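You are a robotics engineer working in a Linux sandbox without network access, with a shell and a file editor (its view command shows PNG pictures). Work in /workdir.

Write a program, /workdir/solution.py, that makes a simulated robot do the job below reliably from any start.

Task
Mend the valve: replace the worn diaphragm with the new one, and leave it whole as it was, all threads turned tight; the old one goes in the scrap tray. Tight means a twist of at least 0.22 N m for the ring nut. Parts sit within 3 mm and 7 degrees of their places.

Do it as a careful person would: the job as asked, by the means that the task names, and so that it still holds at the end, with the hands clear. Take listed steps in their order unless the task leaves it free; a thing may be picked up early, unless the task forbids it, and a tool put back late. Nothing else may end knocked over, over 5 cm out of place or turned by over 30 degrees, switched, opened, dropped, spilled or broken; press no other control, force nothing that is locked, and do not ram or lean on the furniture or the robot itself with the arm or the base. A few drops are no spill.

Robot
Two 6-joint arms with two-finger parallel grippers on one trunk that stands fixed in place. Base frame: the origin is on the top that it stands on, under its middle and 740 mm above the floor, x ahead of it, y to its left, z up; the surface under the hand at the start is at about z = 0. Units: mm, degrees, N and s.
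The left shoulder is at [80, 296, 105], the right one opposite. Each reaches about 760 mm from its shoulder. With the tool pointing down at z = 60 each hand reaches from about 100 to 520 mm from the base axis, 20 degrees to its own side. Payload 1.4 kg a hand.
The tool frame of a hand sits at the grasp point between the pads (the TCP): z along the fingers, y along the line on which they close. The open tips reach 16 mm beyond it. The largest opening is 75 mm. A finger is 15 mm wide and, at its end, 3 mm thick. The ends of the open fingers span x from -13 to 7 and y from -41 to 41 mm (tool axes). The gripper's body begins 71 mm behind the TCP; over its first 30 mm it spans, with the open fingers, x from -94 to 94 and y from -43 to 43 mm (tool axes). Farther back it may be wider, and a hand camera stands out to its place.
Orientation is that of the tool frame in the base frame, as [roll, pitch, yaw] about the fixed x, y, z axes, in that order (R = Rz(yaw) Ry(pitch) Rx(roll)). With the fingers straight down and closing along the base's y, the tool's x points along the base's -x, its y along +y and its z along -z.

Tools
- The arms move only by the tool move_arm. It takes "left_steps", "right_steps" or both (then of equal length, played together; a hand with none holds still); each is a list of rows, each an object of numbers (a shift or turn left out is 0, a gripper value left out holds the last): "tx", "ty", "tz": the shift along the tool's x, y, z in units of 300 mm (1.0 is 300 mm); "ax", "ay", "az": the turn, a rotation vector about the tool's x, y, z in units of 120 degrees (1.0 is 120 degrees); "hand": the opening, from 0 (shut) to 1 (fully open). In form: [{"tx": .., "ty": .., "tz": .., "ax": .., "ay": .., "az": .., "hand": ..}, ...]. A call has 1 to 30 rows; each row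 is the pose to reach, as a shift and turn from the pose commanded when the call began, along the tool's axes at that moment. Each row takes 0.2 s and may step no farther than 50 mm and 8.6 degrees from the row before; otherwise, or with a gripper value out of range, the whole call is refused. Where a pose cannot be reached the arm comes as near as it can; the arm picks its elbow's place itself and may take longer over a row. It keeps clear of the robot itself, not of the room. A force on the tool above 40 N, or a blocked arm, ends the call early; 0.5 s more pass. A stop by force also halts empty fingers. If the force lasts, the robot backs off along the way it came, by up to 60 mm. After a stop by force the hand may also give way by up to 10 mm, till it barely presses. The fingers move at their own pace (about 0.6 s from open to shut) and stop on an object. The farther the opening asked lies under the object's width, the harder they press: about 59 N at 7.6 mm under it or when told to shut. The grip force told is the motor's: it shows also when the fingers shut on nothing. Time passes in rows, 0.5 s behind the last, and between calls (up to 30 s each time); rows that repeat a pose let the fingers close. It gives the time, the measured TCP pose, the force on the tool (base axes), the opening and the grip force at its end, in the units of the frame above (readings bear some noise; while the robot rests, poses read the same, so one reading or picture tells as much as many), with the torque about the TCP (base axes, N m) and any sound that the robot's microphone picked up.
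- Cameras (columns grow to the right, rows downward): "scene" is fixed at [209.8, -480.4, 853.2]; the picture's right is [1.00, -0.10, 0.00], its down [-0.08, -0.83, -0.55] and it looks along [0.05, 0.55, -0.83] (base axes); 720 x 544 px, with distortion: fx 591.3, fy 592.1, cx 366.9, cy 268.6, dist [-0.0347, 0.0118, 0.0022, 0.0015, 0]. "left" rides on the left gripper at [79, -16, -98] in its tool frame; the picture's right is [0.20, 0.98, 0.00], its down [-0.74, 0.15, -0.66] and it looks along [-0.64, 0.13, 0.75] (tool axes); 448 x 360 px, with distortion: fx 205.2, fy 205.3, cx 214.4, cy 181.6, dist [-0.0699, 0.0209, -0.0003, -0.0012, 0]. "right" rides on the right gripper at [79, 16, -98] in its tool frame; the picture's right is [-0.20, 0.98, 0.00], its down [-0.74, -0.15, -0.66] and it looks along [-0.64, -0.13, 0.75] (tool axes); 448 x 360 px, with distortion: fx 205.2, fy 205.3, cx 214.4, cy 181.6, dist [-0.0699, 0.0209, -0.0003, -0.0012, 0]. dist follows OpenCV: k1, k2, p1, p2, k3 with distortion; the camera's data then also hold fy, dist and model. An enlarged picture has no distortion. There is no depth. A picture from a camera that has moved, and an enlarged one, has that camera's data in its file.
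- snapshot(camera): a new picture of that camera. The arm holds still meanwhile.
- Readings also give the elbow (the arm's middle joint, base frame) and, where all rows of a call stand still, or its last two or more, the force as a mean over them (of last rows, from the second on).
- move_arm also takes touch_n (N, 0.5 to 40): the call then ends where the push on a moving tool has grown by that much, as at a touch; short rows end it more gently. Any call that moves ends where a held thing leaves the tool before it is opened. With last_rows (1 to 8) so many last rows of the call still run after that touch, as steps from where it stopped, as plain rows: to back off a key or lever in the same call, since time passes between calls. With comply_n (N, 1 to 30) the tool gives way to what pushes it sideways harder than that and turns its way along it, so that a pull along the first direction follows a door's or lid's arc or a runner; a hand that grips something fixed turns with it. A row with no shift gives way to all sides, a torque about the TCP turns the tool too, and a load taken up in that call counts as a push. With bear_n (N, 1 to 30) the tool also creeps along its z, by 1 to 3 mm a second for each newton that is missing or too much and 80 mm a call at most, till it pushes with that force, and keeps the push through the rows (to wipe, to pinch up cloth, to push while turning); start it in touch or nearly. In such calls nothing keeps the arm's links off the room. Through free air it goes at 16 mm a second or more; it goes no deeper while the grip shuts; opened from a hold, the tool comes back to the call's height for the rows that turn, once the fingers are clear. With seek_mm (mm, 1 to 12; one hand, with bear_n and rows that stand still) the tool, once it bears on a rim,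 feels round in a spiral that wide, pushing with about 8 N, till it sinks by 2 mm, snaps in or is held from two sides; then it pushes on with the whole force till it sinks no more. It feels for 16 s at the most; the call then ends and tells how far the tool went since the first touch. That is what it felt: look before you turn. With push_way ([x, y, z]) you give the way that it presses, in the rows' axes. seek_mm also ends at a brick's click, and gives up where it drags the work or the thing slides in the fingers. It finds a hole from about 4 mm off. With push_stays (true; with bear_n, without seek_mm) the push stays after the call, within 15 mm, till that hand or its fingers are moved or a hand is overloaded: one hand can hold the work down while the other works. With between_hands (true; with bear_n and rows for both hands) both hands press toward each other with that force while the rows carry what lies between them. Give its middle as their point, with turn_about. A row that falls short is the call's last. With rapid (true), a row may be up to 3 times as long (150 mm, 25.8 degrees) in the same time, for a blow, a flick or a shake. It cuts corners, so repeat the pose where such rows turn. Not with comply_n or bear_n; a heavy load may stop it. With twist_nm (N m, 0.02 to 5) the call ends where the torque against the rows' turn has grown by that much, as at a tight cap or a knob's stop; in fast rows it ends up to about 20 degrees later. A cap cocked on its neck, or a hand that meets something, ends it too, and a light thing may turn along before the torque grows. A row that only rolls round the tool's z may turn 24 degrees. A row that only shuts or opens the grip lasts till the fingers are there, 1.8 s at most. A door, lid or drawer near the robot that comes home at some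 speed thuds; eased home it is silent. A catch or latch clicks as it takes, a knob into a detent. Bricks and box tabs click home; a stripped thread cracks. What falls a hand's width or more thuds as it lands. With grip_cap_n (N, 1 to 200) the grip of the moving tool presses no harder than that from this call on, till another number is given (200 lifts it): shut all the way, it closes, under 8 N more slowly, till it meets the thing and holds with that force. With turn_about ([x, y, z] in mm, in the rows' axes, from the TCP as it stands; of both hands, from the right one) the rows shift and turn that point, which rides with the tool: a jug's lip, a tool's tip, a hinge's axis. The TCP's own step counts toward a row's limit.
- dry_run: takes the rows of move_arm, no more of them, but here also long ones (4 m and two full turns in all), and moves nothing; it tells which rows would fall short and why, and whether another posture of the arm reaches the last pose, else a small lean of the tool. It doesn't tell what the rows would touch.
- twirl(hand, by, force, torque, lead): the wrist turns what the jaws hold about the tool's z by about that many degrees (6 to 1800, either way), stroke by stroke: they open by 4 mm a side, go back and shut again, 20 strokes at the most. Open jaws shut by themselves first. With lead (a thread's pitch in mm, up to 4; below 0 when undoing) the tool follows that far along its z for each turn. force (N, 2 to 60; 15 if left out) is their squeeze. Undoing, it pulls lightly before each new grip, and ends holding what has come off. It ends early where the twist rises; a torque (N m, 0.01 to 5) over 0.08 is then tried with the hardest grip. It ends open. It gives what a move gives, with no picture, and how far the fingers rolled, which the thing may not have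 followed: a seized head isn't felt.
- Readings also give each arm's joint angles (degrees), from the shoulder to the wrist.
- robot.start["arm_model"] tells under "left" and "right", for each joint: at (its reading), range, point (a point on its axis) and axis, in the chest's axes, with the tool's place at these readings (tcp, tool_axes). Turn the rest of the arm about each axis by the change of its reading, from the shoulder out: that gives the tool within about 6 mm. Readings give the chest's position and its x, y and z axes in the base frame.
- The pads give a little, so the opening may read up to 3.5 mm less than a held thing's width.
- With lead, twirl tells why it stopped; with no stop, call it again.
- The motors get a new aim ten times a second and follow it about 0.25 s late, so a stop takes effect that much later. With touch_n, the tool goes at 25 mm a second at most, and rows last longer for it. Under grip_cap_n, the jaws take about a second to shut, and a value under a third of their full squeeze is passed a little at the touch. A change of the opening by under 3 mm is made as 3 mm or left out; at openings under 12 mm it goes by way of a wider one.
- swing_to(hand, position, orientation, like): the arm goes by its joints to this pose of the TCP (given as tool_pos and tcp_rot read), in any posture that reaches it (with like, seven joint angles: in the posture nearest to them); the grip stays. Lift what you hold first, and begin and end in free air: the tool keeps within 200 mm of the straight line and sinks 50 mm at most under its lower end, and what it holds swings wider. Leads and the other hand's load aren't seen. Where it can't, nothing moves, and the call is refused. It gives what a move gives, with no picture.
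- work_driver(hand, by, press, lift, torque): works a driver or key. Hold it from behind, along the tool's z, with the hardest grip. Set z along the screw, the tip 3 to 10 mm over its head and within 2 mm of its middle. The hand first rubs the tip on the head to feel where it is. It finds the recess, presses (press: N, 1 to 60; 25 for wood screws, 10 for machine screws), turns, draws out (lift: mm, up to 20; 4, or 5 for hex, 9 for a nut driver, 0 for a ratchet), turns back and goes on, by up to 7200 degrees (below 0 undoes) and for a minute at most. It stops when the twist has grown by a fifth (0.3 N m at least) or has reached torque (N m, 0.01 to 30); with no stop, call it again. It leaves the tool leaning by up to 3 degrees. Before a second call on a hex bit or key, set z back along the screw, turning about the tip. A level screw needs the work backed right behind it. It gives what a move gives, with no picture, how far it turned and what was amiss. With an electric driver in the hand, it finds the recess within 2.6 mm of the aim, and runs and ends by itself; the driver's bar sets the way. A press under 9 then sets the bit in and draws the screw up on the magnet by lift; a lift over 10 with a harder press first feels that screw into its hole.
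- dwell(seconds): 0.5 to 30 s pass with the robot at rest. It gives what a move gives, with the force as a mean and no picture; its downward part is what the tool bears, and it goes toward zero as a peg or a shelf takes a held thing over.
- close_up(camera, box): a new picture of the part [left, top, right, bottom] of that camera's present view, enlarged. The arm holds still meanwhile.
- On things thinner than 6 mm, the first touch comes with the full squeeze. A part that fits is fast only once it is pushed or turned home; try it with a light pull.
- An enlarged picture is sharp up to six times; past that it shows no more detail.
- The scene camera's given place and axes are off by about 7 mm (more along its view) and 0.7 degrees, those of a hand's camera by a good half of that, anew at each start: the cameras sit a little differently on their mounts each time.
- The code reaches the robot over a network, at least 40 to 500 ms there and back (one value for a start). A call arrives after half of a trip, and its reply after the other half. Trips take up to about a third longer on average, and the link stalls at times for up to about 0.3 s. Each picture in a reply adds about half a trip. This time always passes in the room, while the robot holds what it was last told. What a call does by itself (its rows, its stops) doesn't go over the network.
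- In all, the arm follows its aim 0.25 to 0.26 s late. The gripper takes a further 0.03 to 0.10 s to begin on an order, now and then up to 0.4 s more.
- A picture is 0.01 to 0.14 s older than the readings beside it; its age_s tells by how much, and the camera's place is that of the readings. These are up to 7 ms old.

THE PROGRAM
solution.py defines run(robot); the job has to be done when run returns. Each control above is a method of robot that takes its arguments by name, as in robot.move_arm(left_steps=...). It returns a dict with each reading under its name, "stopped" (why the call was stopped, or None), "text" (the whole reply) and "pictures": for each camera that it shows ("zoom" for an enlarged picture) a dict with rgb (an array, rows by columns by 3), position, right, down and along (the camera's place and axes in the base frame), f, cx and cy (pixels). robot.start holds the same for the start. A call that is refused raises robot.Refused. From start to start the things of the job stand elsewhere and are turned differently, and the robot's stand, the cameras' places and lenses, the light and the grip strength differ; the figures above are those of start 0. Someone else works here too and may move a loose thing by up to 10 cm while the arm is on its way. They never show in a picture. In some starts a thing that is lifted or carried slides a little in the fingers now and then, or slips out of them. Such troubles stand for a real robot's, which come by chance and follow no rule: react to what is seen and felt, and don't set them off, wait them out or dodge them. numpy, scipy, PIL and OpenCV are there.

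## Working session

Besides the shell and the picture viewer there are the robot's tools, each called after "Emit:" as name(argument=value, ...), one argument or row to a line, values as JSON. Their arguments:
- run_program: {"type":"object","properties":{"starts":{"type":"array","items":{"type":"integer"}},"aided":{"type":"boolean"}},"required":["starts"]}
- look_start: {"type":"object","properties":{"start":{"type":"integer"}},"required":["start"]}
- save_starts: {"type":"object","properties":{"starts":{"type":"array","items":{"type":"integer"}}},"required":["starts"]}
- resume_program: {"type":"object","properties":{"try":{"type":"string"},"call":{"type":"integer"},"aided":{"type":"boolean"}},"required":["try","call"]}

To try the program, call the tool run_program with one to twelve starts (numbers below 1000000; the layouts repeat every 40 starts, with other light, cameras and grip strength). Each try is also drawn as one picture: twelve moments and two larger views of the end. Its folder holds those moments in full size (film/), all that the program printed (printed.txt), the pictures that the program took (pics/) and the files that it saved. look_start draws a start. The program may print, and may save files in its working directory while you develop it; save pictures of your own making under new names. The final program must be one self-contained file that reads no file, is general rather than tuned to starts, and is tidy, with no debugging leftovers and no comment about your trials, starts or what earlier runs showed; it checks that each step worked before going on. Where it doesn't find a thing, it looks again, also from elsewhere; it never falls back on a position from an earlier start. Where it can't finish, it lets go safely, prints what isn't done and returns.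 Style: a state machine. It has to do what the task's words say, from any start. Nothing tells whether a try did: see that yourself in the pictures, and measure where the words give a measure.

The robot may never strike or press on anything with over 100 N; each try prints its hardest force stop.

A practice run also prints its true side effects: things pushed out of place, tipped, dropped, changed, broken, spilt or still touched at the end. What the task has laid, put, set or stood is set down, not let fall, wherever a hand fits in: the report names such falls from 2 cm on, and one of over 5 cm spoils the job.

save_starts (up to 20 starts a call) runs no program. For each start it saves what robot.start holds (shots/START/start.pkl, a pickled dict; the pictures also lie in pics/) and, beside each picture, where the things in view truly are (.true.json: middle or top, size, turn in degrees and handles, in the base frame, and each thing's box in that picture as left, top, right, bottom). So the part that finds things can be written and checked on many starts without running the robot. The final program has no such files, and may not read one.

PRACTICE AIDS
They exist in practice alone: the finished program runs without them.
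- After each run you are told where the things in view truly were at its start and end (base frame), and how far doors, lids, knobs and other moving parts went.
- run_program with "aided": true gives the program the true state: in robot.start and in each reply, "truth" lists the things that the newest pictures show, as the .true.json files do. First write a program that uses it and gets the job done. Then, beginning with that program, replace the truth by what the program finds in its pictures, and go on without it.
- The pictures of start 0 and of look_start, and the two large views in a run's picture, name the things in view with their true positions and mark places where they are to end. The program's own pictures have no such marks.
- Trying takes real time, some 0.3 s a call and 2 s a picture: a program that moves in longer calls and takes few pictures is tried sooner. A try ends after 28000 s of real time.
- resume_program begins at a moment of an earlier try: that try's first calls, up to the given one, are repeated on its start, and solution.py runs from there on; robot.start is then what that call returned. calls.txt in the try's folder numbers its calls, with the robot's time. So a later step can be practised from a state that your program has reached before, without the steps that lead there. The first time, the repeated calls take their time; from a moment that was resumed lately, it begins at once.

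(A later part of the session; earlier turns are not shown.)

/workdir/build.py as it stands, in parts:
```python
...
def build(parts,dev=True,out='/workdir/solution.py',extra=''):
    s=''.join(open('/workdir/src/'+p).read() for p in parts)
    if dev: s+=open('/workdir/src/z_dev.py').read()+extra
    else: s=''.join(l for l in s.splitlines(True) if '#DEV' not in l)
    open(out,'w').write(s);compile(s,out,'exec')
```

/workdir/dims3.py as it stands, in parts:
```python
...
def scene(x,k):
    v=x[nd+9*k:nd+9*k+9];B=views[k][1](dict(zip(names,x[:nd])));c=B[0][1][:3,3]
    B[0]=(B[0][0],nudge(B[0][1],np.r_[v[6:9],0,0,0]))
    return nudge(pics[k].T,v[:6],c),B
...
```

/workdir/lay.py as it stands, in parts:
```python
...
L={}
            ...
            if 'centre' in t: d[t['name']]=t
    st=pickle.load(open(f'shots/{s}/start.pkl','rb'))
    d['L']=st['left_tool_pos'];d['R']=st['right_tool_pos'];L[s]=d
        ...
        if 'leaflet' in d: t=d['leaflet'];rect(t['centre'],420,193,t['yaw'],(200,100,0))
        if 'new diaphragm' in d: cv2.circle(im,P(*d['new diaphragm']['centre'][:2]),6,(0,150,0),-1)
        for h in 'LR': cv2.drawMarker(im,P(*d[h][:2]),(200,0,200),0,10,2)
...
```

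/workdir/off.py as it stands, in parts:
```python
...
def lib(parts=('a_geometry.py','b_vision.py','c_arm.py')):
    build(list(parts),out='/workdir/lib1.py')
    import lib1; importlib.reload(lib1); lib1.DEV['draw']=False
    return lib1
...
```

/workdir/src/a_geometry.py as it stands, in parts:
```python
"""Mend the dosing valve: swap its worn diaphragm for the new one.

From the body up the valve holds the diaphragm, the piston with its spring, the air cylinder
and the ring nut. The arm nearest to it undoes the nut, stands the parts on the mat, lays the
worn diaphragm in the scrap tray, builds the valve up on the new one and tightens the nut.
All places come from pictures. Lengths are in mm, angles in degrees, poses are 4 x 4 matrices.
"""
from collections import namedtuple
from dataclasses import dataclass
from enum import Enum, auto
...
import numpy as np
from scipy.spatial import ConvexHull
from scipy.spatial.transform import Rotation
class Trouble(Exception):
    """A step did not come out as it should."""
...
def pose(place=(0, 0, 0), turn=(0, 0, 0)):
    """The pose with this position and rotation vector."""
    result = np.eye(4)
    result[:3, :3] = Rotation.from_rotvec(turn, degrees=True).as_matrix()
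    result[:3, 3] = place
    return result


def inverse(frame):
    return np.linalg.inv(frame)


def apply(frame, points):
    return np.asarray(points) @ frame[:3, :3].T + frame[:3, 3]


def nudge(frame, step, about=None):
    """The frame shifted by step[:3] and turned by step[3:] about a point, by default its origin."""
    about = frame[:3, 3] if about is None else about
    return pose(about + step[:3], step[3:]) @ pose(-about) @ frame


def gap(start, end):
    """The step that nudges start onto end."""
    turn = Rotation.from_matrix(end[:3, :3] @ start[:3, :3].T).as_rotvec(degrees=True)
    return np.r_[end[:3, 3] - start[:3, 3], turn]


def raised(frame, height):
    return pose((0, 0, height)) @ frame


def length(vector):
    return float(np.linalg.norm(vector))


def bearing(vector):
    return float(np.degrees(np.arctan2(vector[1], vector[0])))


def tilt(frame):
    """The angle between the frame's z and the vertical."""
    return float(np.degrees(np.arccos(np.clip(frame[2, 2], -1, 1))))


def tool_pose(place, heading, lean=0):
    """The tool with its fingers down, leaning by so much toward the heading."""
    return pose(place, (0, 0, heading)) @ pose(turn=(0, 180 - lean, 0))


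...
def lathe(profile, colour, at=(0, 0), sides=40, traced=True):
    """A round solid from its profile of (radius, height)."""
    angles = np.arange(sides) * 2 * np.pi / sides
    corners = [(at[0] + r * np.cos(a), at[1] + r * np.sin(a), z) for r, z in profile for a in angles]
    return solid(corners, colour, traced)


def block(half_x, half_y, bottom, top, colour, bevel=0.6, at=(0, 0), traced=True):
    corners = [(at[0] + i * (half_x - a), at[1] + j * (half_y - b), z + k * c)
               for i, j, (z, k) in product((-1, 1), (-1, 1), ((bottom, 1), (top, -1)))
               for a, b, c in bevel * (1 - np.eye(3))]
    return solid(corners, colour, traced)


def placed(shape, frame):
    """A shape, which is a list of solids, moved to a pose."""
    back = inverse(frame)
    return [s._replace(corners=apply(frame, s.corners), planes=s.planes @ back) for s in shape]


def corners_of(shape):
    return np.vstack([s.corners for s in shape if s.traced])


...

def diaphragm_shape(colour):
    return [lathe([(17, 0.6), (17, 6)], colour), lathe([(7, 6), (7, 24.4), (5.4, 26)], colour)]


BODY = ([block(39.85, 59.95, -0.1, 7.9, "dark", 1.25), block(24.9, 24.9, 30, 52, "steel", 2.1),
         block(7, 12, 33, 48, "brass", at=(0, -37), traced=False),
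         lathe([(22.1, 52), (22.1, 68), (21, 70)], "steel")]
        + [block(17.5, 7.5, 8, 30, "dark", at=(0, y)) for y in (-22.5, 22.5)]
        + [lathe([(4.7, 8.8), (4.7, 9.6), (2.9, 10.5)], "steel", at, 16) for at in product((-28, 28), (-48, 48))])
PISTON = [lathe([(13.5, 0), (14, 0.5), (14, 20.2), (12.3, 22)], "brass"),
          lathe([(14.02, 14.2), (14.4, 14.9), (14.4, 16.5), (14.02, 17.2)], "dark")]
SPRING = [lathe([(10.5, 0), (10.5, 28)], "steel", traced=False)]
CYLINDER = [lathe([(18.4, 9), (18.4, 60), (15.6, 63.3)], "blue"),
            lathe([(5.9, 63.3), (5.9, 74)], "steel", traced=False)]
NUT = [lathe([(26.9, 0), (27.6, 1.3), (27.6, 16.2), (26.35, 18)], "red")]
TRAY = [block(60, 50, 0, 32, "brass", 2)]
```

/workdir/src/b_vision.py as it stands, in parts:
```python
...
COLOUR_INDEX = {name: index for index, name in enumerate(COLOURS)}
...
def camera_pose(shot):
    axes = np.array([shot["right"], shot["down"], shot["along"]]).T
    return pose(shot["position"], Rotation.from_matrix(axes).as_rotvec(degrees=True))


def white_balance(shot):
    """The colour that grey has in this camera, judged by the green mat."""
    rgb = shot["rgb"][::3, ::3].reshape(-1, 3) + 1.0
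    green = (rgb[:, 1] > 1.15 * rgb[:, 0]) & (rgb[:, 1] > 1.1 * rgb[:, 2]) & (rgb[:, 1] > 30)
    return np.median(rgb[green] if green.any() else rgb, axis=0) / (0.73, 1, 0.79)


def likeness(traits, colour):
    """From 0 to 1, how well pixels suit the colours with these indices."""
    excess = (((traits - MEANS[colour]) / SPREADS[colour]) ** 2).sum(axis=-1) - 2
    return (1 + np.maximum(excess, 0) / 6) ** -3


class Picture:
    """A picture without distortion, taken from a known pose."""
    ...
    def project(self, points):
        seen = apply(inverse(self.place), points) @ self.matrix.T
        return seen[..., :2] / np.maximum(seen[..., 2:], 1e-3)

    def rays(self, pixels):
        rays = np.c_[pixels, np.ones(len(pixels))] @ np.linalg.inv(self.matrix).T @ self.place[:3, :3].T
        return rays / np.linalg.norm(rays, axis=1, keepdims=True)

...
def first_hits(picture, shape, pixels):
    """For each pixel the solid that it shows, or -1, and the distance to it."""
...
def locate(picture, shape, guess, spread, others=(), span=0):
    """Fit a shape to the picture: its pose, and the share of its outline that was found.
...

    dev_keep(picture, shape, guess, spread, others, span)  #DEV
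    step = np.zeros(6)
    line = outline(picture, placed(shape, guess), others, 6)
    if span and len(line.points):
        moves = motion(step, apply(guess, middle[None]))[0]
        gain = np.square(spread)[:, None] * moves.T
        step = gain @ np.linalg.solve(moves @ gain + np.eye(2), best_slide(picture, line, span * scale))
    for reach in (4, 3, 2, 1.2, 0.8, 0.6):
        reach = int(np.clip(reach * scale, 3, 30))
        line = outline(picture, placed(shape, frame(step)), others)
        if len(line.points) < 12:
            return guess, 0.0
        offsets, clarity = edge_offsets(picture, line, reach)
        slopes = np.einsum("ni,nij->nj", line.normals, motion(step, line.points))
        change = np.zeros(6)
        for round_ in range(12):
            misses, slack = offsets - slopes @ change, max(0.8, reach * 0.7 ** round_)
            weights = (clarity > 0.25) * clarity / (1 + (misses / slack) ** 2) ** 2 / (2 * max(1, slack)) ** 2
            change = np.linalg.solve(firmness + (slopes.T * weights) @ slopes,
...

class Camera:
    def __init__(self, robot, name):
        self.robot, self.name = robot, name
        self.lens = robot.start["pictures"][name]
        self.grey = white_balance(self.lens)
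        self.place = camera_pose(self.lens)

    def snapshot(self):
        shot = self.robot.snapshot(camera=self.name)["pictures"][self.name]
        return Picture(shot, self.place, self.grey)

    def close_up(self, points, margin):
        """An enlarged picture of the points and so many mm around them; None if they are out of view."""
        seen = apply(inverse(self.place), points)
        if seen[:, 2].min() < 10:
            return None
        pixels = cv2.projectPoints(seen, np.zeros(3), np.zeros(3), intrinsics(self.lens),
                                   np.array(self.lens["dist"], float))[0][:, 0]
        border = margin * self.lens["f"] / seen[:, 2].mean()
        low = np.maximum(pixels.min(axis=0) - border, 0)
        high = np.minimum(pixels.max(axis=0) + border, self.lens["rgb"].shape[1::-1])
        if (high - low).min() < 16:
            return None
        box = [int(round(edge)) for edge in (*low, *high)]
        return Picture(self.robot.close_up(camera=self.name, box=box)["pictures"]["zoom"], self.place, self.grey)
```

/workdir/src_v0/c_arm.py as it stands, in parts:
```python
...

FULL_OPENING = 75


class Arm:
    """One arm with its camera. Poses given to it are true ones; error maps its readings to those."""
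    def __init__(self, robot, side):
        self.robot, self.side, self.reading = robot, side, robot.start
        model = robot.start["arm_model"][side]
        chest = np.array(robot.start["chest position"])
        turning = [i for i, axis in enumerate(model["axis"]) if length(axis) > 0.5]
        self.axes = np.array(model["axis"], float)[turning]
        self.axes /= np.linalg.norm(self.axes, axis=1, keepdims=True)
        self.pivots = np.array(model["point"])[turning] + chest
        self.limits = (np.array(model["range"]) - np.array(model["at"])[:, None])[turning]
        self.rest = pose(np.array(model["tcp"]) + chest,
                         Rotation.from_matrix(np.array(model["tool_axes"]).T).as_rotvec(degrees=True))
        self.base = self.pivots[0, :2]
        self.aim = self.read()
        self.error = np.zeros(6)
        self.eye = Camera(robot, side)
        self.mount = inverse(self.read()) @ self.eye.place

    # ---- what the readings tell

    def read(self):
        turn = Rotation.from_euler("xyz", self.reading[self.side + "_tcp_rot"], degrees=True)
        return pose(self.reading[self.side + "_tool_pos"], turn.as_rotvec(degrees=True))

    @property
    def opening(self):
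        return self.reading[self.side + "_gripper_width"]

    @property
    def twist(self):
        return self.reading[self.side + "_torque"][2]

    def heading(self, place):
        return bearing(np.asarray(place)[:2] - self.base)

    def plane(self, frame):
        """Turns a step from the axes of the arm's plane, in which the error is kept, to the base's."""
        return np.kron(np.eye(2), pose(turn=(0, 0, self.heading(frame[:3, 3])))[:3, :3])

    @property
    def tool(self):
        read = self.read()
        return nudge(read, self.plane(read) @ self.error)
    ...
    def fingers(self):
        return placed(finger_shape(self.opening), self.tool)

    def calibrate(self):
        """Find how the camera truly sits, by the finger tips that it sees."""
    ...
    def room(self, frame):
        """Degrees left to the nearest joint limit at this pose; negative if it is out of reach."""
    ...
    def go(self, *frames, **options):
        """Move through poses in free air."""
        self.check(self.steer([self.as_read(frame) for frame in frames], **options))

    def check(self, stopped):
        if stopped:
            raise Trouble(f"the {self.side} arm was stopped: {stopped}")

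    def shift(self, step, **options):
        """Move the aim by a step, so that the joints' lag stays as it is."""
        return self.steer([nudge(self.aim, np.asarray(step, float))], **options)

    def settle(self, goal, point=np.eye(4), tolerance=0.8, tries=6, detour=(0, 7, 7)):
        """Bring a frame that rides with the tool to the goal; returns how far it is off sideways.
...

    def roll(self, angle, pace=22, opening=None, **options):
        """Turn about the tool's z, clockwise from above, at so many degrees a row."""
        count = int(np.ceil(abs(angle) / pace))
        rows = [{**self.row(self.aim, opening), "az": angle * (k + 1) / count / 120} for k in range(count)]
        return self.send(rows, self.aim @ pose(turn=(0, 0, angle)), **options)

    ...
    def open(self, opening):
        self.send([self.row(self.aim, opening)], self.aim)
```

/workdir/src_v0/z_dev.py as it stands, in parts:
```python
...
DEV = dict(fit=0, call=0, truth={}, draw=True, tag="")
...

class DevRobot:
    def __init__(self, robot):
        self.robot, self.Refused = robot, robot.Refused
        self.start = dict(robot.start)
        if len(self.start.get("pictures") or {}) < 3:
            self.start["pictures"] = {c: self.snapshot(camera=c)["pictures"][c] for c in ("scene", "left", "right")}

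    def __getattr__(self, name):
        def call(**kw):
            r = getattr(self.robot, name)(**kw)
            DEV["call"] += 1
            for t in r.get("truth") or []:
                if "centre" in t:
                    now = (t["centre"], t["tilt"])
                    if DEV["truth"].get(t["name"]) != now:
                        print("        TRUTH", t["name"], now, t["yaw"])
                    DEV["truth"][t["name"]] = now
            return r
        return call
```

```bash
cd /workdir && python3 - <<'EOF'
s=open('src/a_geometry.py').read()
s=s.replace('''from collections import namedtuple
from dataclasses''','''from collections import Counter, namedtuple
from contextlib import contextmanager
from dataclasses''')
s=s.replace('''from scipy.spatial import ConvexHull''','''from scipy import ndimage
from scipy.spatial import ConvexHull''')
s=s.replace('''def tool_pose(place''','''def upright(frame):
    """The frame stood upright on the mat."""
    return pose((*frame[:2, 3], 0), (0, 0, bearing(frame[:3, 0])))


def tool_pose(place''')
s=s.replace('''def diaphragm_shape''','''def hand_points(opening):
    """Points that fill the fingers, the gripper's body and its camera, in the tool frame."""
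    boxes = [((-94, 45), (-45, 45), (-101, -71)), ((-45, 45), (-45, 45), (-150, -120)),
             ((62, 96), (-33, 33), (-115, -81))]
    for side, (back, thickness, depths) in product((-1, 1), (
            (-13, 4, (3, 16)), (-30, 8, (-13, 0)), (-60, 20, (-45, -25)), (-94, 24, (-71, -58)))):
        boxes.append(((back, 7), (side * opening / 2, side * (opening / 2 + thickness)), depths))
    return np.array([point for box in boxes
                     for point in product(*(np.linspace(a, b, 2 + int(abs(b - a) / 18)) for a, b in box))])


def diaphragm_shape''')
open('src/a_geometry.py','w').write(s)

s=open('src/b_vision.py').read()
s=s.replace('''    for reach in (4, 3, 2, 1.2, 0.8, 0.6):''','''    for reach in [8, 6] * (span > 10) + [4, 3, 2, 1.2, 0.8, 0.6]:''')
s=s.replace('''        if len(line.points) < 12:''','''        if len(line.points) < 30:''')
s=s.replace('''class Camera:''','''def patches(picture, shape, colour, others):
    """Where on the mat the shape may stand, by patches of its colour and size; the likeliest first."""
    corners = corners_of([s for s in shape if s.colour == colour])
    middle, origin = corners.mean(axis=0), picture.place[:3, 3]
    mask = ndimage.binary_closing(likeness(picture.traits, COLOUR_INDEX[colour]) > 0.35)
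    mat = likeness(picture.traits, COLOUR_INDEX["mat"]) > 0.3
    count, labels, stats, centres = cv2.connectedComponentsWithStats(mask.astype(np.uint8))
    found = []
    for index in range(1, count):
        area, ray = stats[index, cv2.CC_STAT_AREA], picture.rays(centres[[index]])[0]
        if area < 8 or ray[2] > -0.05:
            continue
        place = origin + ray * (middle[2] - origin[2]) / ray[2] - middle
        filled = area / cv2.contourArea(cv2.convexHull(picture.project(corners + place).astype(np.float32)))
        if not (0.15 < filled < 3 and place[0] > -50 and length(place) < 900):
            continue
        rim = cv2.dilate((labels == index).astype(np.uint8), np.ones((9, 9))).astype(bool) & ~mask
        hit = first_hits(picture, others, centres[[index]])[0][0]
        if mat[rim].mean() > 0.05 and (hit < 0 or others[hit].colour != colour):
            found.append((abs(np.log(filled)) - 2 * mat[rim].mean(), index, place))
    return [place for _, _, place in sorted(found)]


class Camera:''')
open('src/b_vision.py','w').write(s)

s=open('src/c_arm.py').read()
s=s.replace('''    def plane(self, frame):''','''    @property
    def wrist(self):
        """How far the hand is rolled out of the arm's plane, clockwise from above."""
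        tool = self.tool
        return (self.heading(tool[:3, 3]) - bearing(tool[:3, 1]) + 270) % 360 - 180

    def lookout(self, heading):
        """A pose drawn back and high, from which the camera overlooks the mat."""
        return pose((*self.base, 0), (0, 0, heading)) @ tool_pose((190, 0, 190), 0, LEAN)

    def plane(self, frame):''')
s=s.replace('''FULL_OPENING = 75
''','''FULL_OPENING = 75
LEAN = 15  # Leaning outward by this much, the hand reaches higher and its camera sees more.
''')
s=s.replace('''        self.aim = self.read()
''','''        self.outward = np.sign(self.base[1])
        self.home = self.lookout(55 * self.outward)
        self.aim = self.read()
''')
s=s.replace('''    def roll(self, angle''','''    def glide(self, goal, point=np.eye(4), **options):
        """Take a frame that rides with the tool straight up or down, making up for its drift on the way."""
        strides = int(abs(gap(self.tool @ point, goal)[2]) / 22) + 1
        for left in range(strides, 0, -1):
            miss = gap(self.tool @ point, goal)
            stopped = self.shift(miss * (0.7, 0.7, 1 / left, 0, 0, 0), pace=4, **options)
            if stopped:
                return stopped
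        return None

    def roll(self, angle''')
s=s.replace("count = int(np.ceil(abs(angle) / pace))","count = int(abs(angle) / pace) + 1")
open('src/c_arm.py','w').write(s)
EOF
cat > src/d_bench.py <<'EOF'


# ------------------------------------------------------------------------------ the things

@dataclass(eq=False)
class Thing:
    """Something to be found by its colour. Its frame lies in the middle of its foot."""
    name: str
    shape: list
    colour: str
    turns: tuple = (0,)  # The turns about its z that are tried when it is sought.
    frame: np.ndarray = None

    @property
    def top(self):
        return max(s.corners[:, 2].max() for s in self.shape)

    def solids(self):
        return [] if self.frame is None else placed(self.shape, self.frame)


@dataclass(eq=False)
class Part(Thing):
    """A part of the valve, or the parts that are carried together."""
    width: float = 0  # Between the fingers.
    opening: float = 0  # Of the fingers, to pass over it.
    grip: float = 0  # Height of the grasp above its foot.
    seat: float = 0  # Height of its foot in the valve.
    entry: float = 0  # Height of its foot when it has just come clear of the valve.
    hanging: list = None  # Its shape in the air, where that differs.
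    seated: bool = False
    holder: Arm = None
    hold: np.ndarray = None  # Its frame in the holder's tool frame.

    @property
    def hover(self):
        """How far above the grasp the finger tips are well clear of it."""
        return self.top + 40 - self.grip

    def planned_hold(self, lean):
        return inverse(tool_pose((-3, 0, self.grip), 0, lean))

    def solids(self):
        return placed(self.hanging or self.shape, self.holder.tool @ self.hold) if self.holder else super().solids()


def diaphragm(name, colour):
    return Part(name, diaphragm_shape(colour), colour, width=13.5, opening=30, grip=26.5, seat=62, entry=70)


class Obstacles:
    """Solids as the upright prisms that hold them."""

    def __init__(self, solids):
        self.prisms = [(ConvexHull(s.corners[:, :2]).equations, s.corners[:, 2].max()) for s in solids]

    def gaps(self, points):
        """How far each point lies beside and above each prism."""
        beside = [(points[:, :2] @ edges[:, :2].T + edges[:, 2]).max(axis=1) for edges, _ in self.prisms]
        return np.array(beside), np.array([points[:, 2] - top for _, top in self.prisms])

    def clearance(self, points):
        return np.maximum(*self.gaps(points)).min()

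    def lift(self, points):
        """How far the points must rise to pass well over everything near them."""
        beside, above = self.gaps(points)
        return np.max(18 - above[beside < 25], initial=0)


# ------------------------------------------------------------------------------- the bench

FOUND = 0.55  # The share of an outline that has to be seen.
CELL = 10
CELLS = np.stack(np.meshgrid(np.arange(0, 600, CELL), np.arange(-650, 650, CELL), 0), axis=-1)[:, :, 0]


class Bench:
    """What is known of the things on the mat, and how the arms get about among them."""

    def __init__(self, robot):
        self.arms = [Arm(robot, "left"), Arm(robot, "right")]
        self.scene = Camera(robot, "scene")
        self.trunk = [lathe([(r, 0), (r, top)], "dark", at, 16, traced=False)
                      for at, r, top in [((0, 0), 45, 100)] + [(arm.base, 72, 165) for arm in self.arms]]
        self.body = Thing("valve body", BODY, "steel")
        self.tray = Thing("scrap tray", TRAY, "brass", turns=tuple(range(0, 180, 30)))
        self.worn, self.new = diaphragm("worn diaphragm", "brown"), diaphragm("new diaphragm", "white")
        self.piston = Part("piston", PISTON + placed(SPRING, pose((0, 0, 22))), "brass",
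                           width=27.5, opening=50, grip=19, seat=76, entry=88)
        self.cylinder = Part("air cylinder", CYLINDER + NUT, "blue", width=36.5, opening=66, grip=40, seat=70,
                             entry=133, hanging=CYLINDER + placed(NUT, pose((0, 0, NUT_TIGHT - 70))))
        self.parts = [self.worn, self.new, self.piston, self.cylinder]
        self.bare = np.zeros(CELLS.shape[:2], bool)
        self.fitter = None  # The arm that works at the valve.

    def load(self, arm):
        return next((part for part in self.parts if part.holder is arm), None)

    def solids(self, *but):
        return [s for thing in (self.body, self.tray, *self.parts) if thing not in but for s in thing.solids()]

    def around(self, thing):
        """Everything else that a picture of the thing may show."""
        return self.solids(thing) + [s for arm in self.arms for s in arm.fingers()]

    def in_valve(self, height):
        """The frame on the valve's axis at this height."""
        place = self.body.frame[:2, 3]
        return pose((*place, height), (0, 0, self.fitter.heading(place)))

    def seat(self, part):
        part.frame, part.seated, part.holder = self.in_valve(part.seat), True, None

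    # ---- finding things

    def measure(self, camera, shape, guess, spread, others, span=0):
        """The shape's pose in a close-up of where it should be; None if it is not seen there."""
        picture = camera.close_up(apply(guess, corners_of(shape)), 6 + span)
        found, score = locate(picture, shape, guess, spread, others, span) if picture else (None, 0)
        return found if score > FOUND else None

    def sight(self, arm, doubt=1):
        """Correct the arm's readings by a look at the valve's body."""
        for doubt in (doubt, 3 * doubt):
            found = self.measure(arm.camera, BODY, self.body.frame, np.repeat((3, 1), 3) * doubt,
                                 self.around(self.body), span=4 * doubt)
            if found is not None:
                arm.tool = self.body.frame @ inverse(found) @ arm.tool
                return
        raise Trouble("the valve is not seen")

    def spot(self, camera, thing, picture=None, doubt=1):
        """Seek the thing all over the camera's view. Returns whether it was found."""
        picture, others = picture or camera.snapshot(), self.around(thing)
        spread = np.array([15, 15, 4, 1.5, 1.5, 0]) * doubt + [0, 0, 0, 0, 0, 15 if len(thing.turns) > 1 else 0.01]
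        for place in patches(picture, thing.shape, thing.colour, others)[:3]:
            guesses = [pose(place, (0, 0, turn)) for turn in thing.turns]
            zoom = camera.close_up(np.vstack([apply(guess, corners_of(thing.shape)) for guess in guesses]), 14)
            fits = [locate(zoom, thing.shape, guess, spread, others, span=12) for guess in guesses if zoom]
            frame, score = max(fits, key=lambda fit: fit[1], default=(None, 0))
            dev_spot(camera, thing, place, frame, score)  #DEV
            if score > FOUND:
                thing.frame = frame
                return True
        return False

    def views(self):
        """The cameras, each when it has come to its next point of view."""
        yield self.scene
        for arm in sorted(self.arms, key=lambda arm: (self.load(arm) is not None, arm is not self.fitter)):
            for swing in (50, -5, -60):
                self.travel(arm, arm.lookout(swing * arm.outward))
                yield arm.camera
        self.go_home(*self.arms)
        yield self.scene

    def search(self, thing, doubt=1):
        if not any(self.spot(camera, thing, doubt=doubt) for camera in self.views()):
            raise Trouble(f"the {thing.name} is not found")

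    def find_valve(self):
        """Find the whole valve, choose the arm for it, and set both arms' readings right by it."""
        self.body.frame = None
        for part in self.parts:
            part.frame = None
        shape = BODY + placed(self.cylinder.hanging, pose((0, 0, self.cylinder.seat)))
        valve = Thing("valve", shape, "blue", turns=tuple(range(0, 360, 30)))
        self.search(valve, doubt=3)
        place = valve.frame[:2, 3]
        self.arms.sort(key=lambda arm: length(place - arm.base))
        self.fitter, body = self.arms[0], None
        for arm in self.arms:
            self.travel(arm, arm.lookout(arm.heading(place)))
            valve.turns = tuple(bearing(valve.frame[:3, 0]) + turn for turn in (-20, 0, 20))
            if self.spot(arm.camera, valve, doubt=3):
                if body is None:
                    tip = np.degrees(np.cross(valve.frame[:3, 2], (0, 0, 1)))
                    body = upright(nudge(valve.frame, np.r_[0, 0, 0, tip], arm.tool[:3, 3]))
                arm.tool = body @ inverse(valve.frame) @ arm.tool
            elif body is None:
                raise Trouble("the valve is not seen from close by")
        self.body.frame = body
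        for part in (self.worn, self.piston, self.cylinder):
            self.seat(part)

    def survey(self):
        """Note from all points of view where the mat is bare, and find the tray and the new diaphragm."""
        for camera in self.views():
            picture = camera.snapshot()
            self.bare |= picture.share(COLOUR_INDEX["mat"], picture.project(CELLS)) > 0.4
            for thing in (self.tray, self.new):
                if thing.frame is None:
                    self.spot(camera, thing, picture)
        for thing in (self.tray, self.new):
            if thing.frame is None:
                raise Trouble(f"the {thing.name} is not found")

    # ---- choosing poses and ways

    def stance(self, arm, part, hold, place, *but):
        """The best frame for the part to stand in at this place while it is held like this, or None."""
        obstacles, hand = Obstacles(self.solids(part, *but) + self.trunk), hand_points(part.opening)
        options = []
        for roll in range(-80, 81, 20):
            frame = pose(place, (0, 0, arm.heading(place) + roll))
            clearance = obstacles.clearance(apply(frame @ inverse(hold), hand))
            if clearance > 3:
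                options.append((abs(roll) / 10 - min(clearance, 22), roll, frame))
        for _, _, frame in sorted(options):
            if all(arm.room(raised(frame, height) @ inverse(hold)) > 4 for height in (part.hover, 0)):
                return frame
        return None

    def fitting(self, arm, part, hold):
        """The part's frame on its seat, if it can be worked there while it is held like this; else None."""
        heights = (part.seat, part.entry + 12)
        if arm is self.fitter and all(arm.room(self.in_valve(z) @ inverse(hold)) > 1 for z in heights):
            return self.in_valve(part.seat)
        return None

    def free_spot(self, part, takers):
        """A frame on the bare mat where the part can be set down, and taken up again by these arms."""
        arm, cells = part.holder, CELLS.reshape(-1, 3)
        bare = ndimage.distance_transform_edt(np.pad(ndimage.median_filter(self.bare, 3), 1))[1:-1, 1:-1].ravel() * CELL
        apart = Obstacles(self.solids(part) + self.trunk).gaps(cells)[0].min(axis=0)
        merit = np.minimum(bare, 80) + np.minimum(apart, 100)
        merit -= 0.2 * np.linalg.norm(cells - (arm.tool @ part.hold)[:3, 3], axis=1)
        for user in {arm, *takers}:
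            reach = np.linalg.norm(cells[:, :2] - user.base, axis=1)
            merit -= np.maximum(235 - reach, 0) + 0.2 * np.maximum(reach - 330, 0) + 2 * np.maximum(reach - 460, 0)
        merit[(bare < 40) | (apart < 45)] = -np.inf
        for index in np.argsort(-merit)[:120:3]:
            frame = self.stance(arm, part, part.hold, cells[index]) if np.isfinite(merit[index]) else None
            if frame is not None and all(self.stance(taker, part, part.planned_hold(LEAN), cells[index]) is not None
                                         for taker in takers):
                return frame
        raise Trouble(f"there is no free spot for the {part.name}")

    def way(self, arm, goal):
        """Poses along the straight line to the goal, but wide of the arm's base and over what is in between."""
        start, part = arm.tool, self.load(arm)
        points = hand_points(arm.opening)
        if part:
            points = np.vstack([points, apply(inverse(start), corners_of(part.solids()))[::4]])
        obstacles = Obstacles(self.solids(part) + self.trunk)
        ends = [end[:3, 3] - (*arm.base, 0) for end in (start, goal)]
        nearest = min(length(ends[0][:2]), length(ends[1][:2]), 230)
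        first, last = (pose(turn=(0, 0, -bearing(end))) @ frame for end, frame in zip(ends, (start, goal)))
        frames = []
        for share in np.linspace(0, 1, 3 + int(length(ends[1] - ends[0]) / 22)):
            place = ends[0] + share * (ends[1] - ends[0])
            frame = nudge(first, share * gap(first, last))
            frame[:3, 3] = max(length(place[:2]), nearest), 0, place[2]
            frames.append(pose((*arm.base, 0), (0, 0, bearing(place))) @ frame)
        heights = np.array([frame[2, 3] + obstacles.lift(apply(frame, points)) for frame in frames])
        heights = np.minimum(np.maximum.accumulate(heights), np.maximum.accumulate(heights[::-1])[::-1])
        heights = np.maximum(heights, np.r_[heights[:1], heights[:-1]].clip(max=heights[1:].max()))
        return [raised(frame, height - frame[2, 3]) for frame, height in zip(frames, heights)]

    def travel(self, arm, goal, opening=None):
        """Take the hand through free air to the goal, with the other arm out of its way."""
        self.go_home(*(other for other in self.arms if other is not arm))
        self.cross(arm, goal, opening)

    def cross(self, arm, goal, opening=None):
        first, *way = self.way(arm, goal)
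        if first[2, 3] > arm.tool[2, 3] + 8:
            arm.go(first, pace=20)
        arm.go(*way, opening=opening)
        if way[-1][2, 3] > goal[2, 3] + 5:
            arm.go(goal, pace=20)

    def go_home(self, *arms):
        for arm in arms:
            if length(gap(arm.tool, arm.home)[:3]) > 40:
                self.cross(arm, arm.home)
EOF
cat > src/e_job.py <<'EOF'


# ------------------------------------------------------------------------ handling the parts

class Handling(Bench):
    """Taking parts up and putting them down."""

    def review(self, arm, part, span):
        """Look again at a part that is about to be taken. Returns whether it is where it was."""
        if part.seated:
            self.sight(arm, span / 4)
            return True
        found = self.measure(arm.camera, part.shape, part.frame, (span, span, span / 2, 1.5, 1.5, 0.01),
                             self.around(part), span)
        if found is not None:
            part.frame = found
        elif not self.spot(arm.camera, part):
            self.search(part)
        return found is not None

    def check_hold(self, part):
        """Make sure that the part is in the fingers, and see how it sits there."""
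        arm = part.holder
        if abs(arm.opening - part.width) > 4:
            raise Trouble(f"the {part.name} is not in the fingers")
        for spread, span in (((3, 0.5, 3, 1, 3, 0.01), 4), ((8, 1, 8, 2, 12, 0.01), 12)):
            found = self.measure(arm.camera, part.hanging or part.shape, arm.tool @ part.hold, spread,
                                 self.around(part), span)
            if found is not None:
                part.hold = inverse(arm.tool) @ found
                return
        raise Trouble(f"the {part.name} is not seen in the fingers")

    def grasps(self, part):
        """Each arm, hold and frame in which the part can be taken; the handiest first."""
        for arm, lean in product(self.arms, (LEAN, 3, 27)):
            hold = part.planned_hold(lean)
            frame = self.fitting(arm, part, hold) if part.seated else self.stance(arm, part, hold, part.frame[:3, 3])
            if frame is not None:
                yield arm, hold, frame

    def pick(self, part, arm, hold, frame):
        """Take the part up. If it is no longer in its place, only find it anew."""
        def grasp(height=0):
            return pose(part.frame[:3, 3] + (0, 0, height), (0, 0, bearing(frame[:3, 0]))) @ inverse(hold)

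        self.travel(arm, grasp(part.hover), part.opening)
        if not self.review(arm, part, span=16):
            return
        arm.go(grasp(12), pace=5, touch_n=15)
        if not self.review(arm, part, span=4):
            return
        arm.check(arm.shift(gap(arm.tool, grasp()) * (1, 1, 1, 0, 0, 0), pace=5, touch_n=15))
        arm.settle(grasp(), tolerance=1.3, tries=2, detour=(0, 0, 0))
        arm.grip(25)
        if abs(arm.opening - part.width) > 4:
            raise Trouble(f"the fingers missed the {part.name}")
        part.holder, part.hold = arm, inverse(arm.tool) @ grasp() @ hold
        part.hold[1, 3] = 0
        if part.seated:
            arm.check(arm.glide(self.in_valve(part.entry + 12), part.hold, touch_n=20))
        else:
            arm.check(arm.shift((0, 0, 32, 0, 0, 0), pace=8))
        part.seated = False
        self.check_hold(part)

    def fetch(self, part, target):
        """Get the part into a hand for which target(arm, hold) gives a frame, and return that frame.

        Where one grasp does not serve at both ends, the part is set down on the way.
        """
        for _ in range(8):
            if part.holder:
                frame = target(part.holder, part.hold)
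                if frame is not None:
                    return frame
                self.park(part, [arm for arm in self.arms if target(arm, part.planned_hold(LEAN)) is not None][:1])
                continue
            grasps = list(self.grasps(part))
            if not grasps:
                raise Trouble(f"the {part.name} cannot be reached")
            self.pick(part, *next((grasp for grasp in grasps if target(*grasp[:2]) is not None), grasps[0]))
        raise Trouble(f"the {part.name} could not be fetched")

    def let_go(self, part):
        arm = part.holder
        part.frame, part.holder = arm.tool @ part.hold, None
        arm.open(part.opening)
        arm.check(arm.shift((0, 0, part.hover, 0, 0, 0), pace=10))

    def set_down(self, part, frame):
        """Lower the part from just above the frame until it is felt to stand, and let go."""
        arm = part.holder
        self.check_hold(part)
        arm.go(raised(frame, 12) @ inverse(part.hold), pace=10)
        for _ in range(2):
            height = gap(frame, arm.tool @ part.hold)[2]
            stopped = arm.shift((0, 0, -22 - height, 0, 0, 0), pace=3, touch_n=6)
            if stopped and abs(arm.opening - part.width) < 4 and gap(frame, arm.tool @ part.hold)[2] < 7:
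                break
        else:
            raise Trouble(f"the {part.name} does not come to stand")
        self.let_go(part)
        self.review(arm, part, span=8)

    def park(self, part, takers):
        frame = self.free_spot(part, takers)
        self.travel(part.holder, raised(frame, 30) @ inverse(part.hold))
        self.set_down(part, frame)

    def take_out(self, part):
        """Stand a part of the valve on the mat."""
        if part.seated or part.holder:
            self.fetch(part, lambda arm, hold: part.frame)
            self.park(part, [self.fitter])

    def scrap(self, part):
        """Stand the part in the tray."""
        tray = self.tray

        def floor():
            return tray.frame[:3, 3] + (0, 0, TRAY_FLOOR)

        for _ in range(4):
            frame = self.fetch(part, lambda arm, hold: self.stance(arm, part, hold, floor(), tray))
            arm = part.holder
            self.travel(arm, raised(frame, tray.top + 18) @ inverse(part.hold))
            found = self.measure(arm.camera, TRAY, tray.frame, (15, 15, 4, 1.5, 1.5, 6), self.around(tray), span=20)
            if found is not None:
                tray.frame = found
                frame[:3, 3] = floor()
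                arm.go(raised(frame, tray.top + 10) @ inverse(part.hold), pace=10)
                self.set_down(part, frame)
                if abs(gap(tray.frame, part.frame)[:3]).max() > 32:
                    raise Trouble(f"the {part.name} is not in the tray")
                return
            if not self.spot(arm.camera, tray):
                self.search(tray)
        raise Trouble("the tray is not where it was seen")

    def fit(self, part):
        """Put the part on its seat in the valve."""
        if part.seated:
            return
        seat = self.fetch(part, lambda arm, hold: self.fitting(arm, part, hold))
        arm, entry = self.fitter, self.in_valve(part.entry + 4)
        self.travel(arm, raised(entry, 8) @ inverse(part.hold))
        for _ in range(5):
            self.sight(arm)
            self.check_hold(part)
            miss = gap(arm.tool @ part.hold, entry)
            if length(miss[:2]) < 1 and abs(miss[2]) < 3 and length(miss[3:5]) < 2.5:
                break
            arm.settle(entry, part.hold)
        arm.glide(raised(seat, -7), part.hold, touch_n=6)
        self.sight(arm)
        self.check_hold(part)
        miss = gap(arm.tool @ part.hold, seat)
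        dev_note("seated miss", miss)  #DEV
        if abs(miss[2]) > 2.5 or length(miss[:2]) > 3:
            arm.glide(raised(entry, 8), part.hold)
            raise Trouble(f"the {part.name} does not go home")
        self.let_go(part)
        self.seat(part)


# ---------------------------------------------------------------------------------- the nut

class Nut:
    """Turning the ring nut, with the fingers reaching down on both sides of the cylinder."""

    STROKE = 110  # The wrist rolls this far to each side.
    PITCH = 1.5
    OPENING = 72

    def __init__(self, bench):
        self.bench, self.arm = bench, bench.fitter

    def over(self, height, roll=0, lean=0):
        return self.bench.in_valve(height) @ tool_pose((0, 0, 0), -roll, lean)

    @contextmanager
    def straddled(self):
        bench, arm = self.bench, self.arm
        above = self.over(bench.cylinder.seat + bench.cylinder.top + 40, lean=LEAN)
        bench.travel(arm, above, FULL_OPENING)
        bench.sight(arm, 3)
        try:
            arm.go(self.over(115), pace=5, touch_n=15)
            bench.sight(arm)
            arm.settle(self.over(115), tolerance=1.5, tries=2, detour=(0, 0, 0))
            arm.check(arm.glide(self.over(NUT_FREE + 18), touch_n=15))
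            bench.sight(arm)
            yield
        finally:
            self.release(0)
            arm.go(self.over(115), above, pace=12)

    def release(self, roll):
        if self.arm.opening < self.OPENING - 5:
            self.arm.open(self.OPENING)
        self.arm.roll(roll - self.arm.wrist)

    def grip(self, roll, height, force):
        """Take a new grip, with the wrist rolled so far, on the nut at about this height."""
        self.release(roll)
        self.arm.settle(self.over(max(height + 18, NUT_TIGHT + 20), roll), tolerance=1.2, tries=2, detour=(0, 0, 0))
        self.arm.grip(force)
        if not 50 < self.arm.opening < 58:
            raise Trouble("the fingers missed the nut")

    def where(self):
        """The nut's pose, seen with the fingers open beside it."""
        bench = self.bench
        self.release(0)
        bench.sight(self.arm)
        others = bench.around(bench.cylinder) + placed(CYLINDER, bench.cylinder.frame)
        guess = bench.in_valve((NUT_TIGHT + NUT_FREE) / 2)
        found = bench.measure(self.arm.camera, NUT, guess, (1, 1, 4, 2, 2, 0.01), others, span=6)
        if found is None:
            raise Trouble("the nut is not seen")
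        dev_note("nut", found[:3, 3], tilt(found))  #DEV
        return found

    def is_free(self):
        """Whether the gripped nut follows a light pull."""
        arm, before = self.arm, self.arm.tool[2, 3]
        arm.shift((0, 0, 14, 0, 0, 0), pace=5)
        rise = arm.tool[2, 3] - before
        arm.shift((0, 0, -14, 0, 0, 0), pace=5)
        dev_note("rise", rise)  #DEV
        return rise > 3.5

    def undo(self):
        arm = self.arm
        with self.straddled():
            height = self.where()[2, 3]
            for stroke in range(12):
                self.grip(self.STROKE, height, 40 if stroke == 0 else 25)
                for half in range(2):
                    arm.check(arm.roll(-self.STROKE))
                    height = min(height + self.PITCH * self.STROKE / 360, NUT_FREE)
                    if height > NUT_FREE - 0.8 and self.is_free():
                        return
                    arm.shift((0, 0, self.PITCH * self.STROKE / 360, 0, 0, 0))
        raise Trouble("the nut does not come off")

    def run_down(self, height):
        """Screw the nut on until it resists. Returns the twist that reads while it runs freely."""
        arm, running = self.arm, [0.1]
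        for stroke in range(12):
            self.grip(-self.STROKE, height, 25)
            if stroke == 0:
                arm.shift((0, 0, -4, 0, 0, 0))
            if arm.roll(2 * self.STROKE, pace=12, twist_nm=0.2):
                return np.median(running)
            running.append(arm.twist)
            height -= self.PITCH * 2 * self.STROKE / 360
        raise Trouble("the nut does not take the thread")

    def pull_up(self, twist):
        """Creep on until the twist reads so much. Returns whether it came to that."""
        self.grip(-20, NUT_TIGHT, 32)
        for _ in range(14):
            self.arm.roll(2)
            if self.arm.twist > twist:
                return True
        return False

    def tighten(self):
        """Returns whether the nut is tight and right down; if it is not, it has jammed."""
        with self.straddled():
            for _ in range(4):
                running = self.run_down(self.where()[2, 3])
                if self.pull_up(running + TWIST_MARGIN + TIGHT_TWIST):
                    found = self.where()
                    return found[2, 3] < NUT_TIGHT + 2 and tilt(found) < 4
        raise Trouble("the nut does not get tight")


# ---------------------------------------------------------------------------------- the job

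class State(Enum):
    """The steps of the job in their order, each named by what it leaves done."""
    SURVEY = "things found"
    UNDO_NUT = "ring nut undone"
    LIFT_CYLINDER = "air cylinder taken off"
    LIFT_PISTON = "piston and spring taken out"
    SCRAP_DIAPHRAGM = "worn diaphragm in the scrap tray"
    FIT_DIAPHRAGM = "new diaphragm fitted"
    FIT_PISTON = "piston and spring fitted"
    FIT_CYLINDER = "air cylinder fitted"
    TIGHTEN_NUT = "ring nut tight"
    WITHDRAW = "hands clear"
    DONE = None

    def onward(self):
        """This state and those that follow it."""
        states = list(State)
        return states[states.index(self):]


class Job:
    """The state machine. A step that meets trouble is tried again from what is then seen."""

    TRIES = 5

    def __init__(self, robot):
        self.robot, self.bench = robot, Handling(robot)
        self.state, self.failures = State.SURVEY, Counter()

    def run(self):
        bench = self.bench
        steps = {
            State.SURVEY: self.survey,
            State.UNDO_NUT: lambda: Nut(bench).undo(),
            State.LIFT_CYLINDER: lambda: bench.take_out(bench.cylinder),
            State.LIFT_PISTON: lambda: bench.take_out(bench.piston),
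            State.SCRAP_DIAPHRAGM: lambda: bench.scrap(bench.worn),
            State.FIT_DIAPHRAGM: lambda: bench.fit(bench.new),
            State.FIT_PISTON: lambda: bench.fit(bench.piston),
            State.FIT_CYLINDER: lambda: bench.fit(bench.cylinder),
            State.TIGHTEN_NUT: self.tighten,
            State.WITHDRAW: lambda: bench.go_home(*bench.arms),
        }
        while self.state is not State.DONE:
            dev_state(self)  #DEV
            try:
                steps[self.state]()
                print("Done:", self.state.value)
                self.state = self.state.onward()[1]
            except (Trouble, self.robot.Refused) as trouble:
                print("Trouble:", trouble)
                self.failures[self.state] += 1
                dev_trouble(self)  #DEV
                self.recover()
                if self.failures[self.state] >= self.TRIES:
                    self.give_up()
                    return

    def survey(self):
        bench = self.bench
        bench.go_home(*bench.arms)
        for arm in bench.arms:
            if not arm.calibrate():
                bench.travel(arm, arm.lookout(0))
                if not arm.calibrate():
                    raise Trouble(f"the {arm.side} camera does not show its fingers")
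        bench.find_valve()
        bench.survey()

    def tighten(self):
        nut = Nut(self.bench)
        if not nut.tighten():
            nut.undo()
            raise Trouble("the nut jammed before it was down")

    def recover(self):
        """Note what has left the fingers, and open those that hold nothing."""
        bench = self.bench
        for arm in bench.arms:
            part = bench.load(arm)
            if part and abs(arm.opening - part.width) > 4:
                part.frame, part.holder, part.seated = upright(arm.tool @ part.hold), None, False

    def give_up(self):
        print("Not done:", "; ".join(state.value for state in self.state.onward()[:-1]))


def run(robot):
    robot = DevRobot(robot)  #DEV
    if DEV.get("resume"): return dev_resume(robot).run()  #DEV
    Job(robot).run()
EOF
python3 - <<'EOF'
s=open('/workdir/src/a_geometry.py').read()
s+='''TRAY_FLOOR = 4
NUT_TIGHT, NUT_FREE = 63, 69  # Height of the nut's foot at the two ends of its thread.
TIGHT_TWIST, TWIST_MARGIN = 0.22, 0.16  # N m
'''
open('/workdir/src/a_geometry.py','w').write(s)
s=open('/workdir/src/z_dev.py').read()
s=s.replace('''class DevRobot:''','''def dev_note(*a):
    print("     note", *a)


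def dev_spot(camera, thing, place, frame, score):
    print("     spot", camera.name, thing.name, place.round(), "->", None if frame is None else (frame[:3, 3].round(1), round(tilt(frame), 1), round(bearing(frame[:3, 0]))), "score %.2f" % score)


class DevPickler(pickle.Pickler):
    def persistent_id(self, o):
        if isinstance(o, DevRobot): return "robot"
        if isinstance(o, type) and o.__module__ == __name__: return "class " + o.__name__
        if isinstance(o, State): return "state " + o.name
        if isinstance(o, np.ndarray) and o.dtype == np.uint8 and o.ndim == 3: return "picture %d %d" % o.shape[:2]


def dev_save(job):
    DevPickler(open("state%04d.pkl" % DEV["call"], "wb")).dump(job)


def dev_state(job):
    print("=== STATE", job.state.name, "call", DEV["call"], "real %.0f" % (time.time() - DEV.setdefault("t0", time.time())), "error", [(a.side, a.error.round(1)) for a in job.bench.arms])
    dev_save(job)
    if job.state.name == DEV.get("stop"):
        dev_map(job.bench)
        raise SystemExit


def dev_map(b):
    im = cv2.resize(np.dstack([b.bare * 255] * 3).astype(np.uint8), None, fx=4, fy=4, interpolation=cv2.INTER_NEAREST)
    for s in b.solids():
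        cv2.polylines(im, [cv2.convexHull(((s.corners[:, :2] + (5, 655)) * 0.4).astype(np.int32))], True, (0, 0, 255))
    cv2.imwrite("map.jpg", im[::-1])


def dev_trouble(job):
    job.bench.scene.snapshot()


def dev_resume(robot):
    import io
    class U(pickle.Unpickler):
        def persistent_load(self, k):
            kind, *rest = k.split()
            return robot if kind == "robot" else globals()[rest[0]] if kind == "class" else State[rest[0]] if kind == "state" else np.zeros((int(rest[0]), int(rest[1]), 3), np.uint8)
    job = U(io.BytesIO(base64.b64decode(DEV["resume"]))).load()
    for a in job.bench.arms:
        a.reading = robot.start
    DEV["call"] = DEV["from"]
    return job


class DevRobot:''')
s=s.replace('''        if len(self.start.get("pictures") or {}) < 3:
            self.start["pictures"] = {c: self.snapshot(camera=c)["pictures"][c] for c in ("scene", "left", "right")}
''','')
s=s.replace('''    def __getattr__(self, name):
''','''    def __getattr__(self, name):
        if name.startswith("__"):
            raise AttributeError(name)

''')
open('/workdir/src/z_dev.py','w').write(s)
EOF
cat > mk.py <<'EOF'
"""mk.py [final] [stop=STATE] [resume=run/stateNNNN.pkl] [nodraw] [extra=file]"""
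import sys,base64,re
from build import build
P=['a_geometry.py','b_vision.py','c_arm.py','d_bench.py','e_job.py']
extra=''
for a in sys.argv[1:]:
    k,_,v=a.partition('=')
    if k=='stop': extra+='\nDEV["stop"]=%r\n'%v
    if k=='nodraw': extra+='\nDEV["draw"]=False\n'
    if k=='extra': extra+=open(v).read()
    if k=='resume': extra+='\nDEV["resume"]=%r\nDEV["from"]=%d\n'%(base64.b64encode(open(v,'rb').read()).decode(),int(re.search(r'state(\d+)',v)[1]))
build(P,dev='final' not in sys.argv,extra=extra)
EOF
sed -i "s/def lib(parts=.*/def lib(parts=('a_geometry.py','b_vision.py','c_arm.py','d_bench.py','e_job.py')):/" off.py
cat > t4.py <<'EOF'
from off import *
from lay import L
import time
M=lib();np.set_printoptions(suppress=True,precision=0,linewidth=200)
valve=M.BODY+M.placed(M.CYLINDER,M.pose((0,0,70)))
far=[M.block(1,1,-100,-90,'dark')]
for s in range(40):
    st=pickle.load(open(f'shots/{s}/start.pkl','rb'));out=[]
    for c in ('scene',):
        sh=st['pictures'][c];p=M.Picture(sh,M.camera_pose(sh),M.white_balance(sh))
        for name,shape,col in(('air cylinder',valve,'blue'),('scrap tray',M.TRAY,'brass'),('new diaphragm',M.diaphragm_shape('white'),'white')):
            t=time.time();P=M.patches(p,shape,col,far);tr=np.array(L[s][name]['centre'][:2])
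            d=[round(M.length(q[:2]-tr)) for q in P];out.append(f'{name[:5]} {d} {time.time()-t:.1f}s')
    print(s,' | '.join(out))
EOF
python3 t4.py
```

```text
0 air c [5] 0.0s | scrap [24] 0.0s | new d [348, 96, 15, 264, 548, 477, 164, 613] 0.0s
1 air c [10] 0.0s | scrap [5] 0.0s | new d [10, 221, 668, 244, 167, 232] 0.0s
2 air c [7] 0.0s | scrap [8] 0.0s | new d [598, 388, 391, 383, 502, 108] 0.0s
3 air c [35] 0.0s | scrap [40] 0.0s | new d [39, 852, 196, 251, 328, 744, 950, 963, 282] 0.0s
4 air c [12] 0.0s | scrap [] 0.0s | new d [106, 148, 410, 439, 117, 450, 412, 436] 0.0s
5 air c [10] 0.0s | scrap [19] 0.0s | new d [18, 278, 248, 793, 408, 176, 839] 0.0s
6 air c [28] 0.0s | scrap [30] 0.0s | new d [29, 525, 422, 301, 241, 678, 173, 604, 461, 581, 366] 0.0s
7 air c [16] 0.0s | scrap [12] 0.0s | new d [12, 93, 219, 733, 172, 751] 0.0s
8 air c [9] 0.0s | scrap [7] 0.0s | new d [2, 137, 199, 621, 662, 193] 0.0s
9 air c [6] 0.0s | scrap [27] 0.0s | new d [5, 234, 556, 833, 254, 685, 469, 155, 448, 858] 0.0s
10 air c [1] 0.0s | scrap [] 0.0s | new d [3, 550, 181, 174, 78, 741, 777, 639, 92, 756] 0.0s
11 air c [24] 0.0s | scrap [20] 0.0s | new d [21, 109, 377, 264, 209, 253] 0.0s
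12 air c [] 0.0s | scrap [29] 0.0s | new d [13, 339, 322, 207, 468] 0.0s
13 air c [48] 0.0s | scrap [36] 0.0s | new d [33, 250, 584, 163, 731, 141, 335, 271] 0.0s
14 air c [3] 0.0s | scrap [15] 0.0s | new d [10, 227, 411, 268, 244, 219] 0.0s
15 air c [] 0.0s | scrap [19] 0.0s | new d [13, 167, 878, 793, 937, 716, 194, 229, 803, 150] 0.0s
16 air c [19] 0.0s | scrap [22] 0.0s | new d [25, 213, 379, 422, 891, 895, 203, 350, 285, 190, 296] 0.0s
17 air c [13] 0.0s | scrap [13] 0.0s | new d [12, 692, 330, 301, 189, 704, 103] 0.0s
18 air c [19] 0.0s | scrap [36] 0.0s | new d [18, 314, 265, 669, 165, 768, 862, 201, 229, 242] 0.0s
19 air c [] 0.0s | scrap [8] 0.0s | new d [11, 783, 271, 260, 323, 281, 357] 0.0s
20 air c [9] 0.0s | scrap [9] 0.0s | new d [6, 188, 295, 421, 297, 328, 373, 178] 0.0s
21 air c [10] 0.0s | scrap [10] 0.0s | new d [9, 658, 99, 174, 330, 142, 205] 0.0s
22 air c [14] 0.0s | scrap [14] 0.0s | new d [10, 520, 379, 291] 0.0s
23 air c [32] 0.0s | scrap [32] 0.0s | new d [36, 730, 281, 624, 783, 796] 0.0s
24 air c [30] 0.0s | scrap [48] 0.0s | new d [43, 346, 157] 0.0s
25 air c [18] 0.0s | scrap [16] 0.0s | new d [18, 405, 504, 405] 0.0s
26 air c [17] 0.0s | scrap [14] 0.0s | new d [15, 281, 576, 170, 247, 103, 150] 0.0s
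27 air c [19] 0.0s | scrap [37] 0.0s | new d [20, 755, 653, 296, 330, 737, 309, 186, 195, 263, 705] 0.0s
28 air c [17] 0.0s | scrap [21] 0.0s | new d [21, 338, 242, 302, 177, 216] 0.0s
29 air c [42] 0.0s | scrap [4] 0.0s | new d [15, 354, 96, 220] 0.0s
30 air c [12] 0.0s | scrap [20] 0.0s | new d [6, 325, 126, 284] 0.0s
31 air c [15] 0.0s | scrap [14] 0.0s | new d [16, 320, 577, 218, 569, 350, 586, 575, 244, 224] 0.0s
32 air c [6] 0.0s | scrap [49] 0.0s | new d [1, 899, 257, 340, 736, 617, 264] 0.0s
33 air c [3] 0.0s | scrap [41] 0.0s | new d [3, 420, 380, 421, 98, 96, 327, 384, 441, 370] 0.0s
34 air c [21] 0.0s | scrap [34] 0.0s | new d [19, 269, 288, 134, 303] 0.0s
35 air c [3] 0.0s | scrap [6] 0.0s | new d [5, 85, 466, 275, 156, 793, 198, 125, 840, 761] 0.0s
36 air c [] 0.0s | scrap [43] 0.0s | new d [6, 194, 632, 159, 120, 97] 0.0s
37 air c [4] 0.0s | scrap [3] 0.0s | new d [3, 235, 188, 464, 262, 724] 0.0s
38 air c [4] 0.0s | scrap [3] 0.0s | new d [8, 98, 87, 444, 529, 140] 0.0s
39 air c [] 0.0s | scrap [35] 0.0s | new d [346, 263, 620, 117, 402] 0.0s
```

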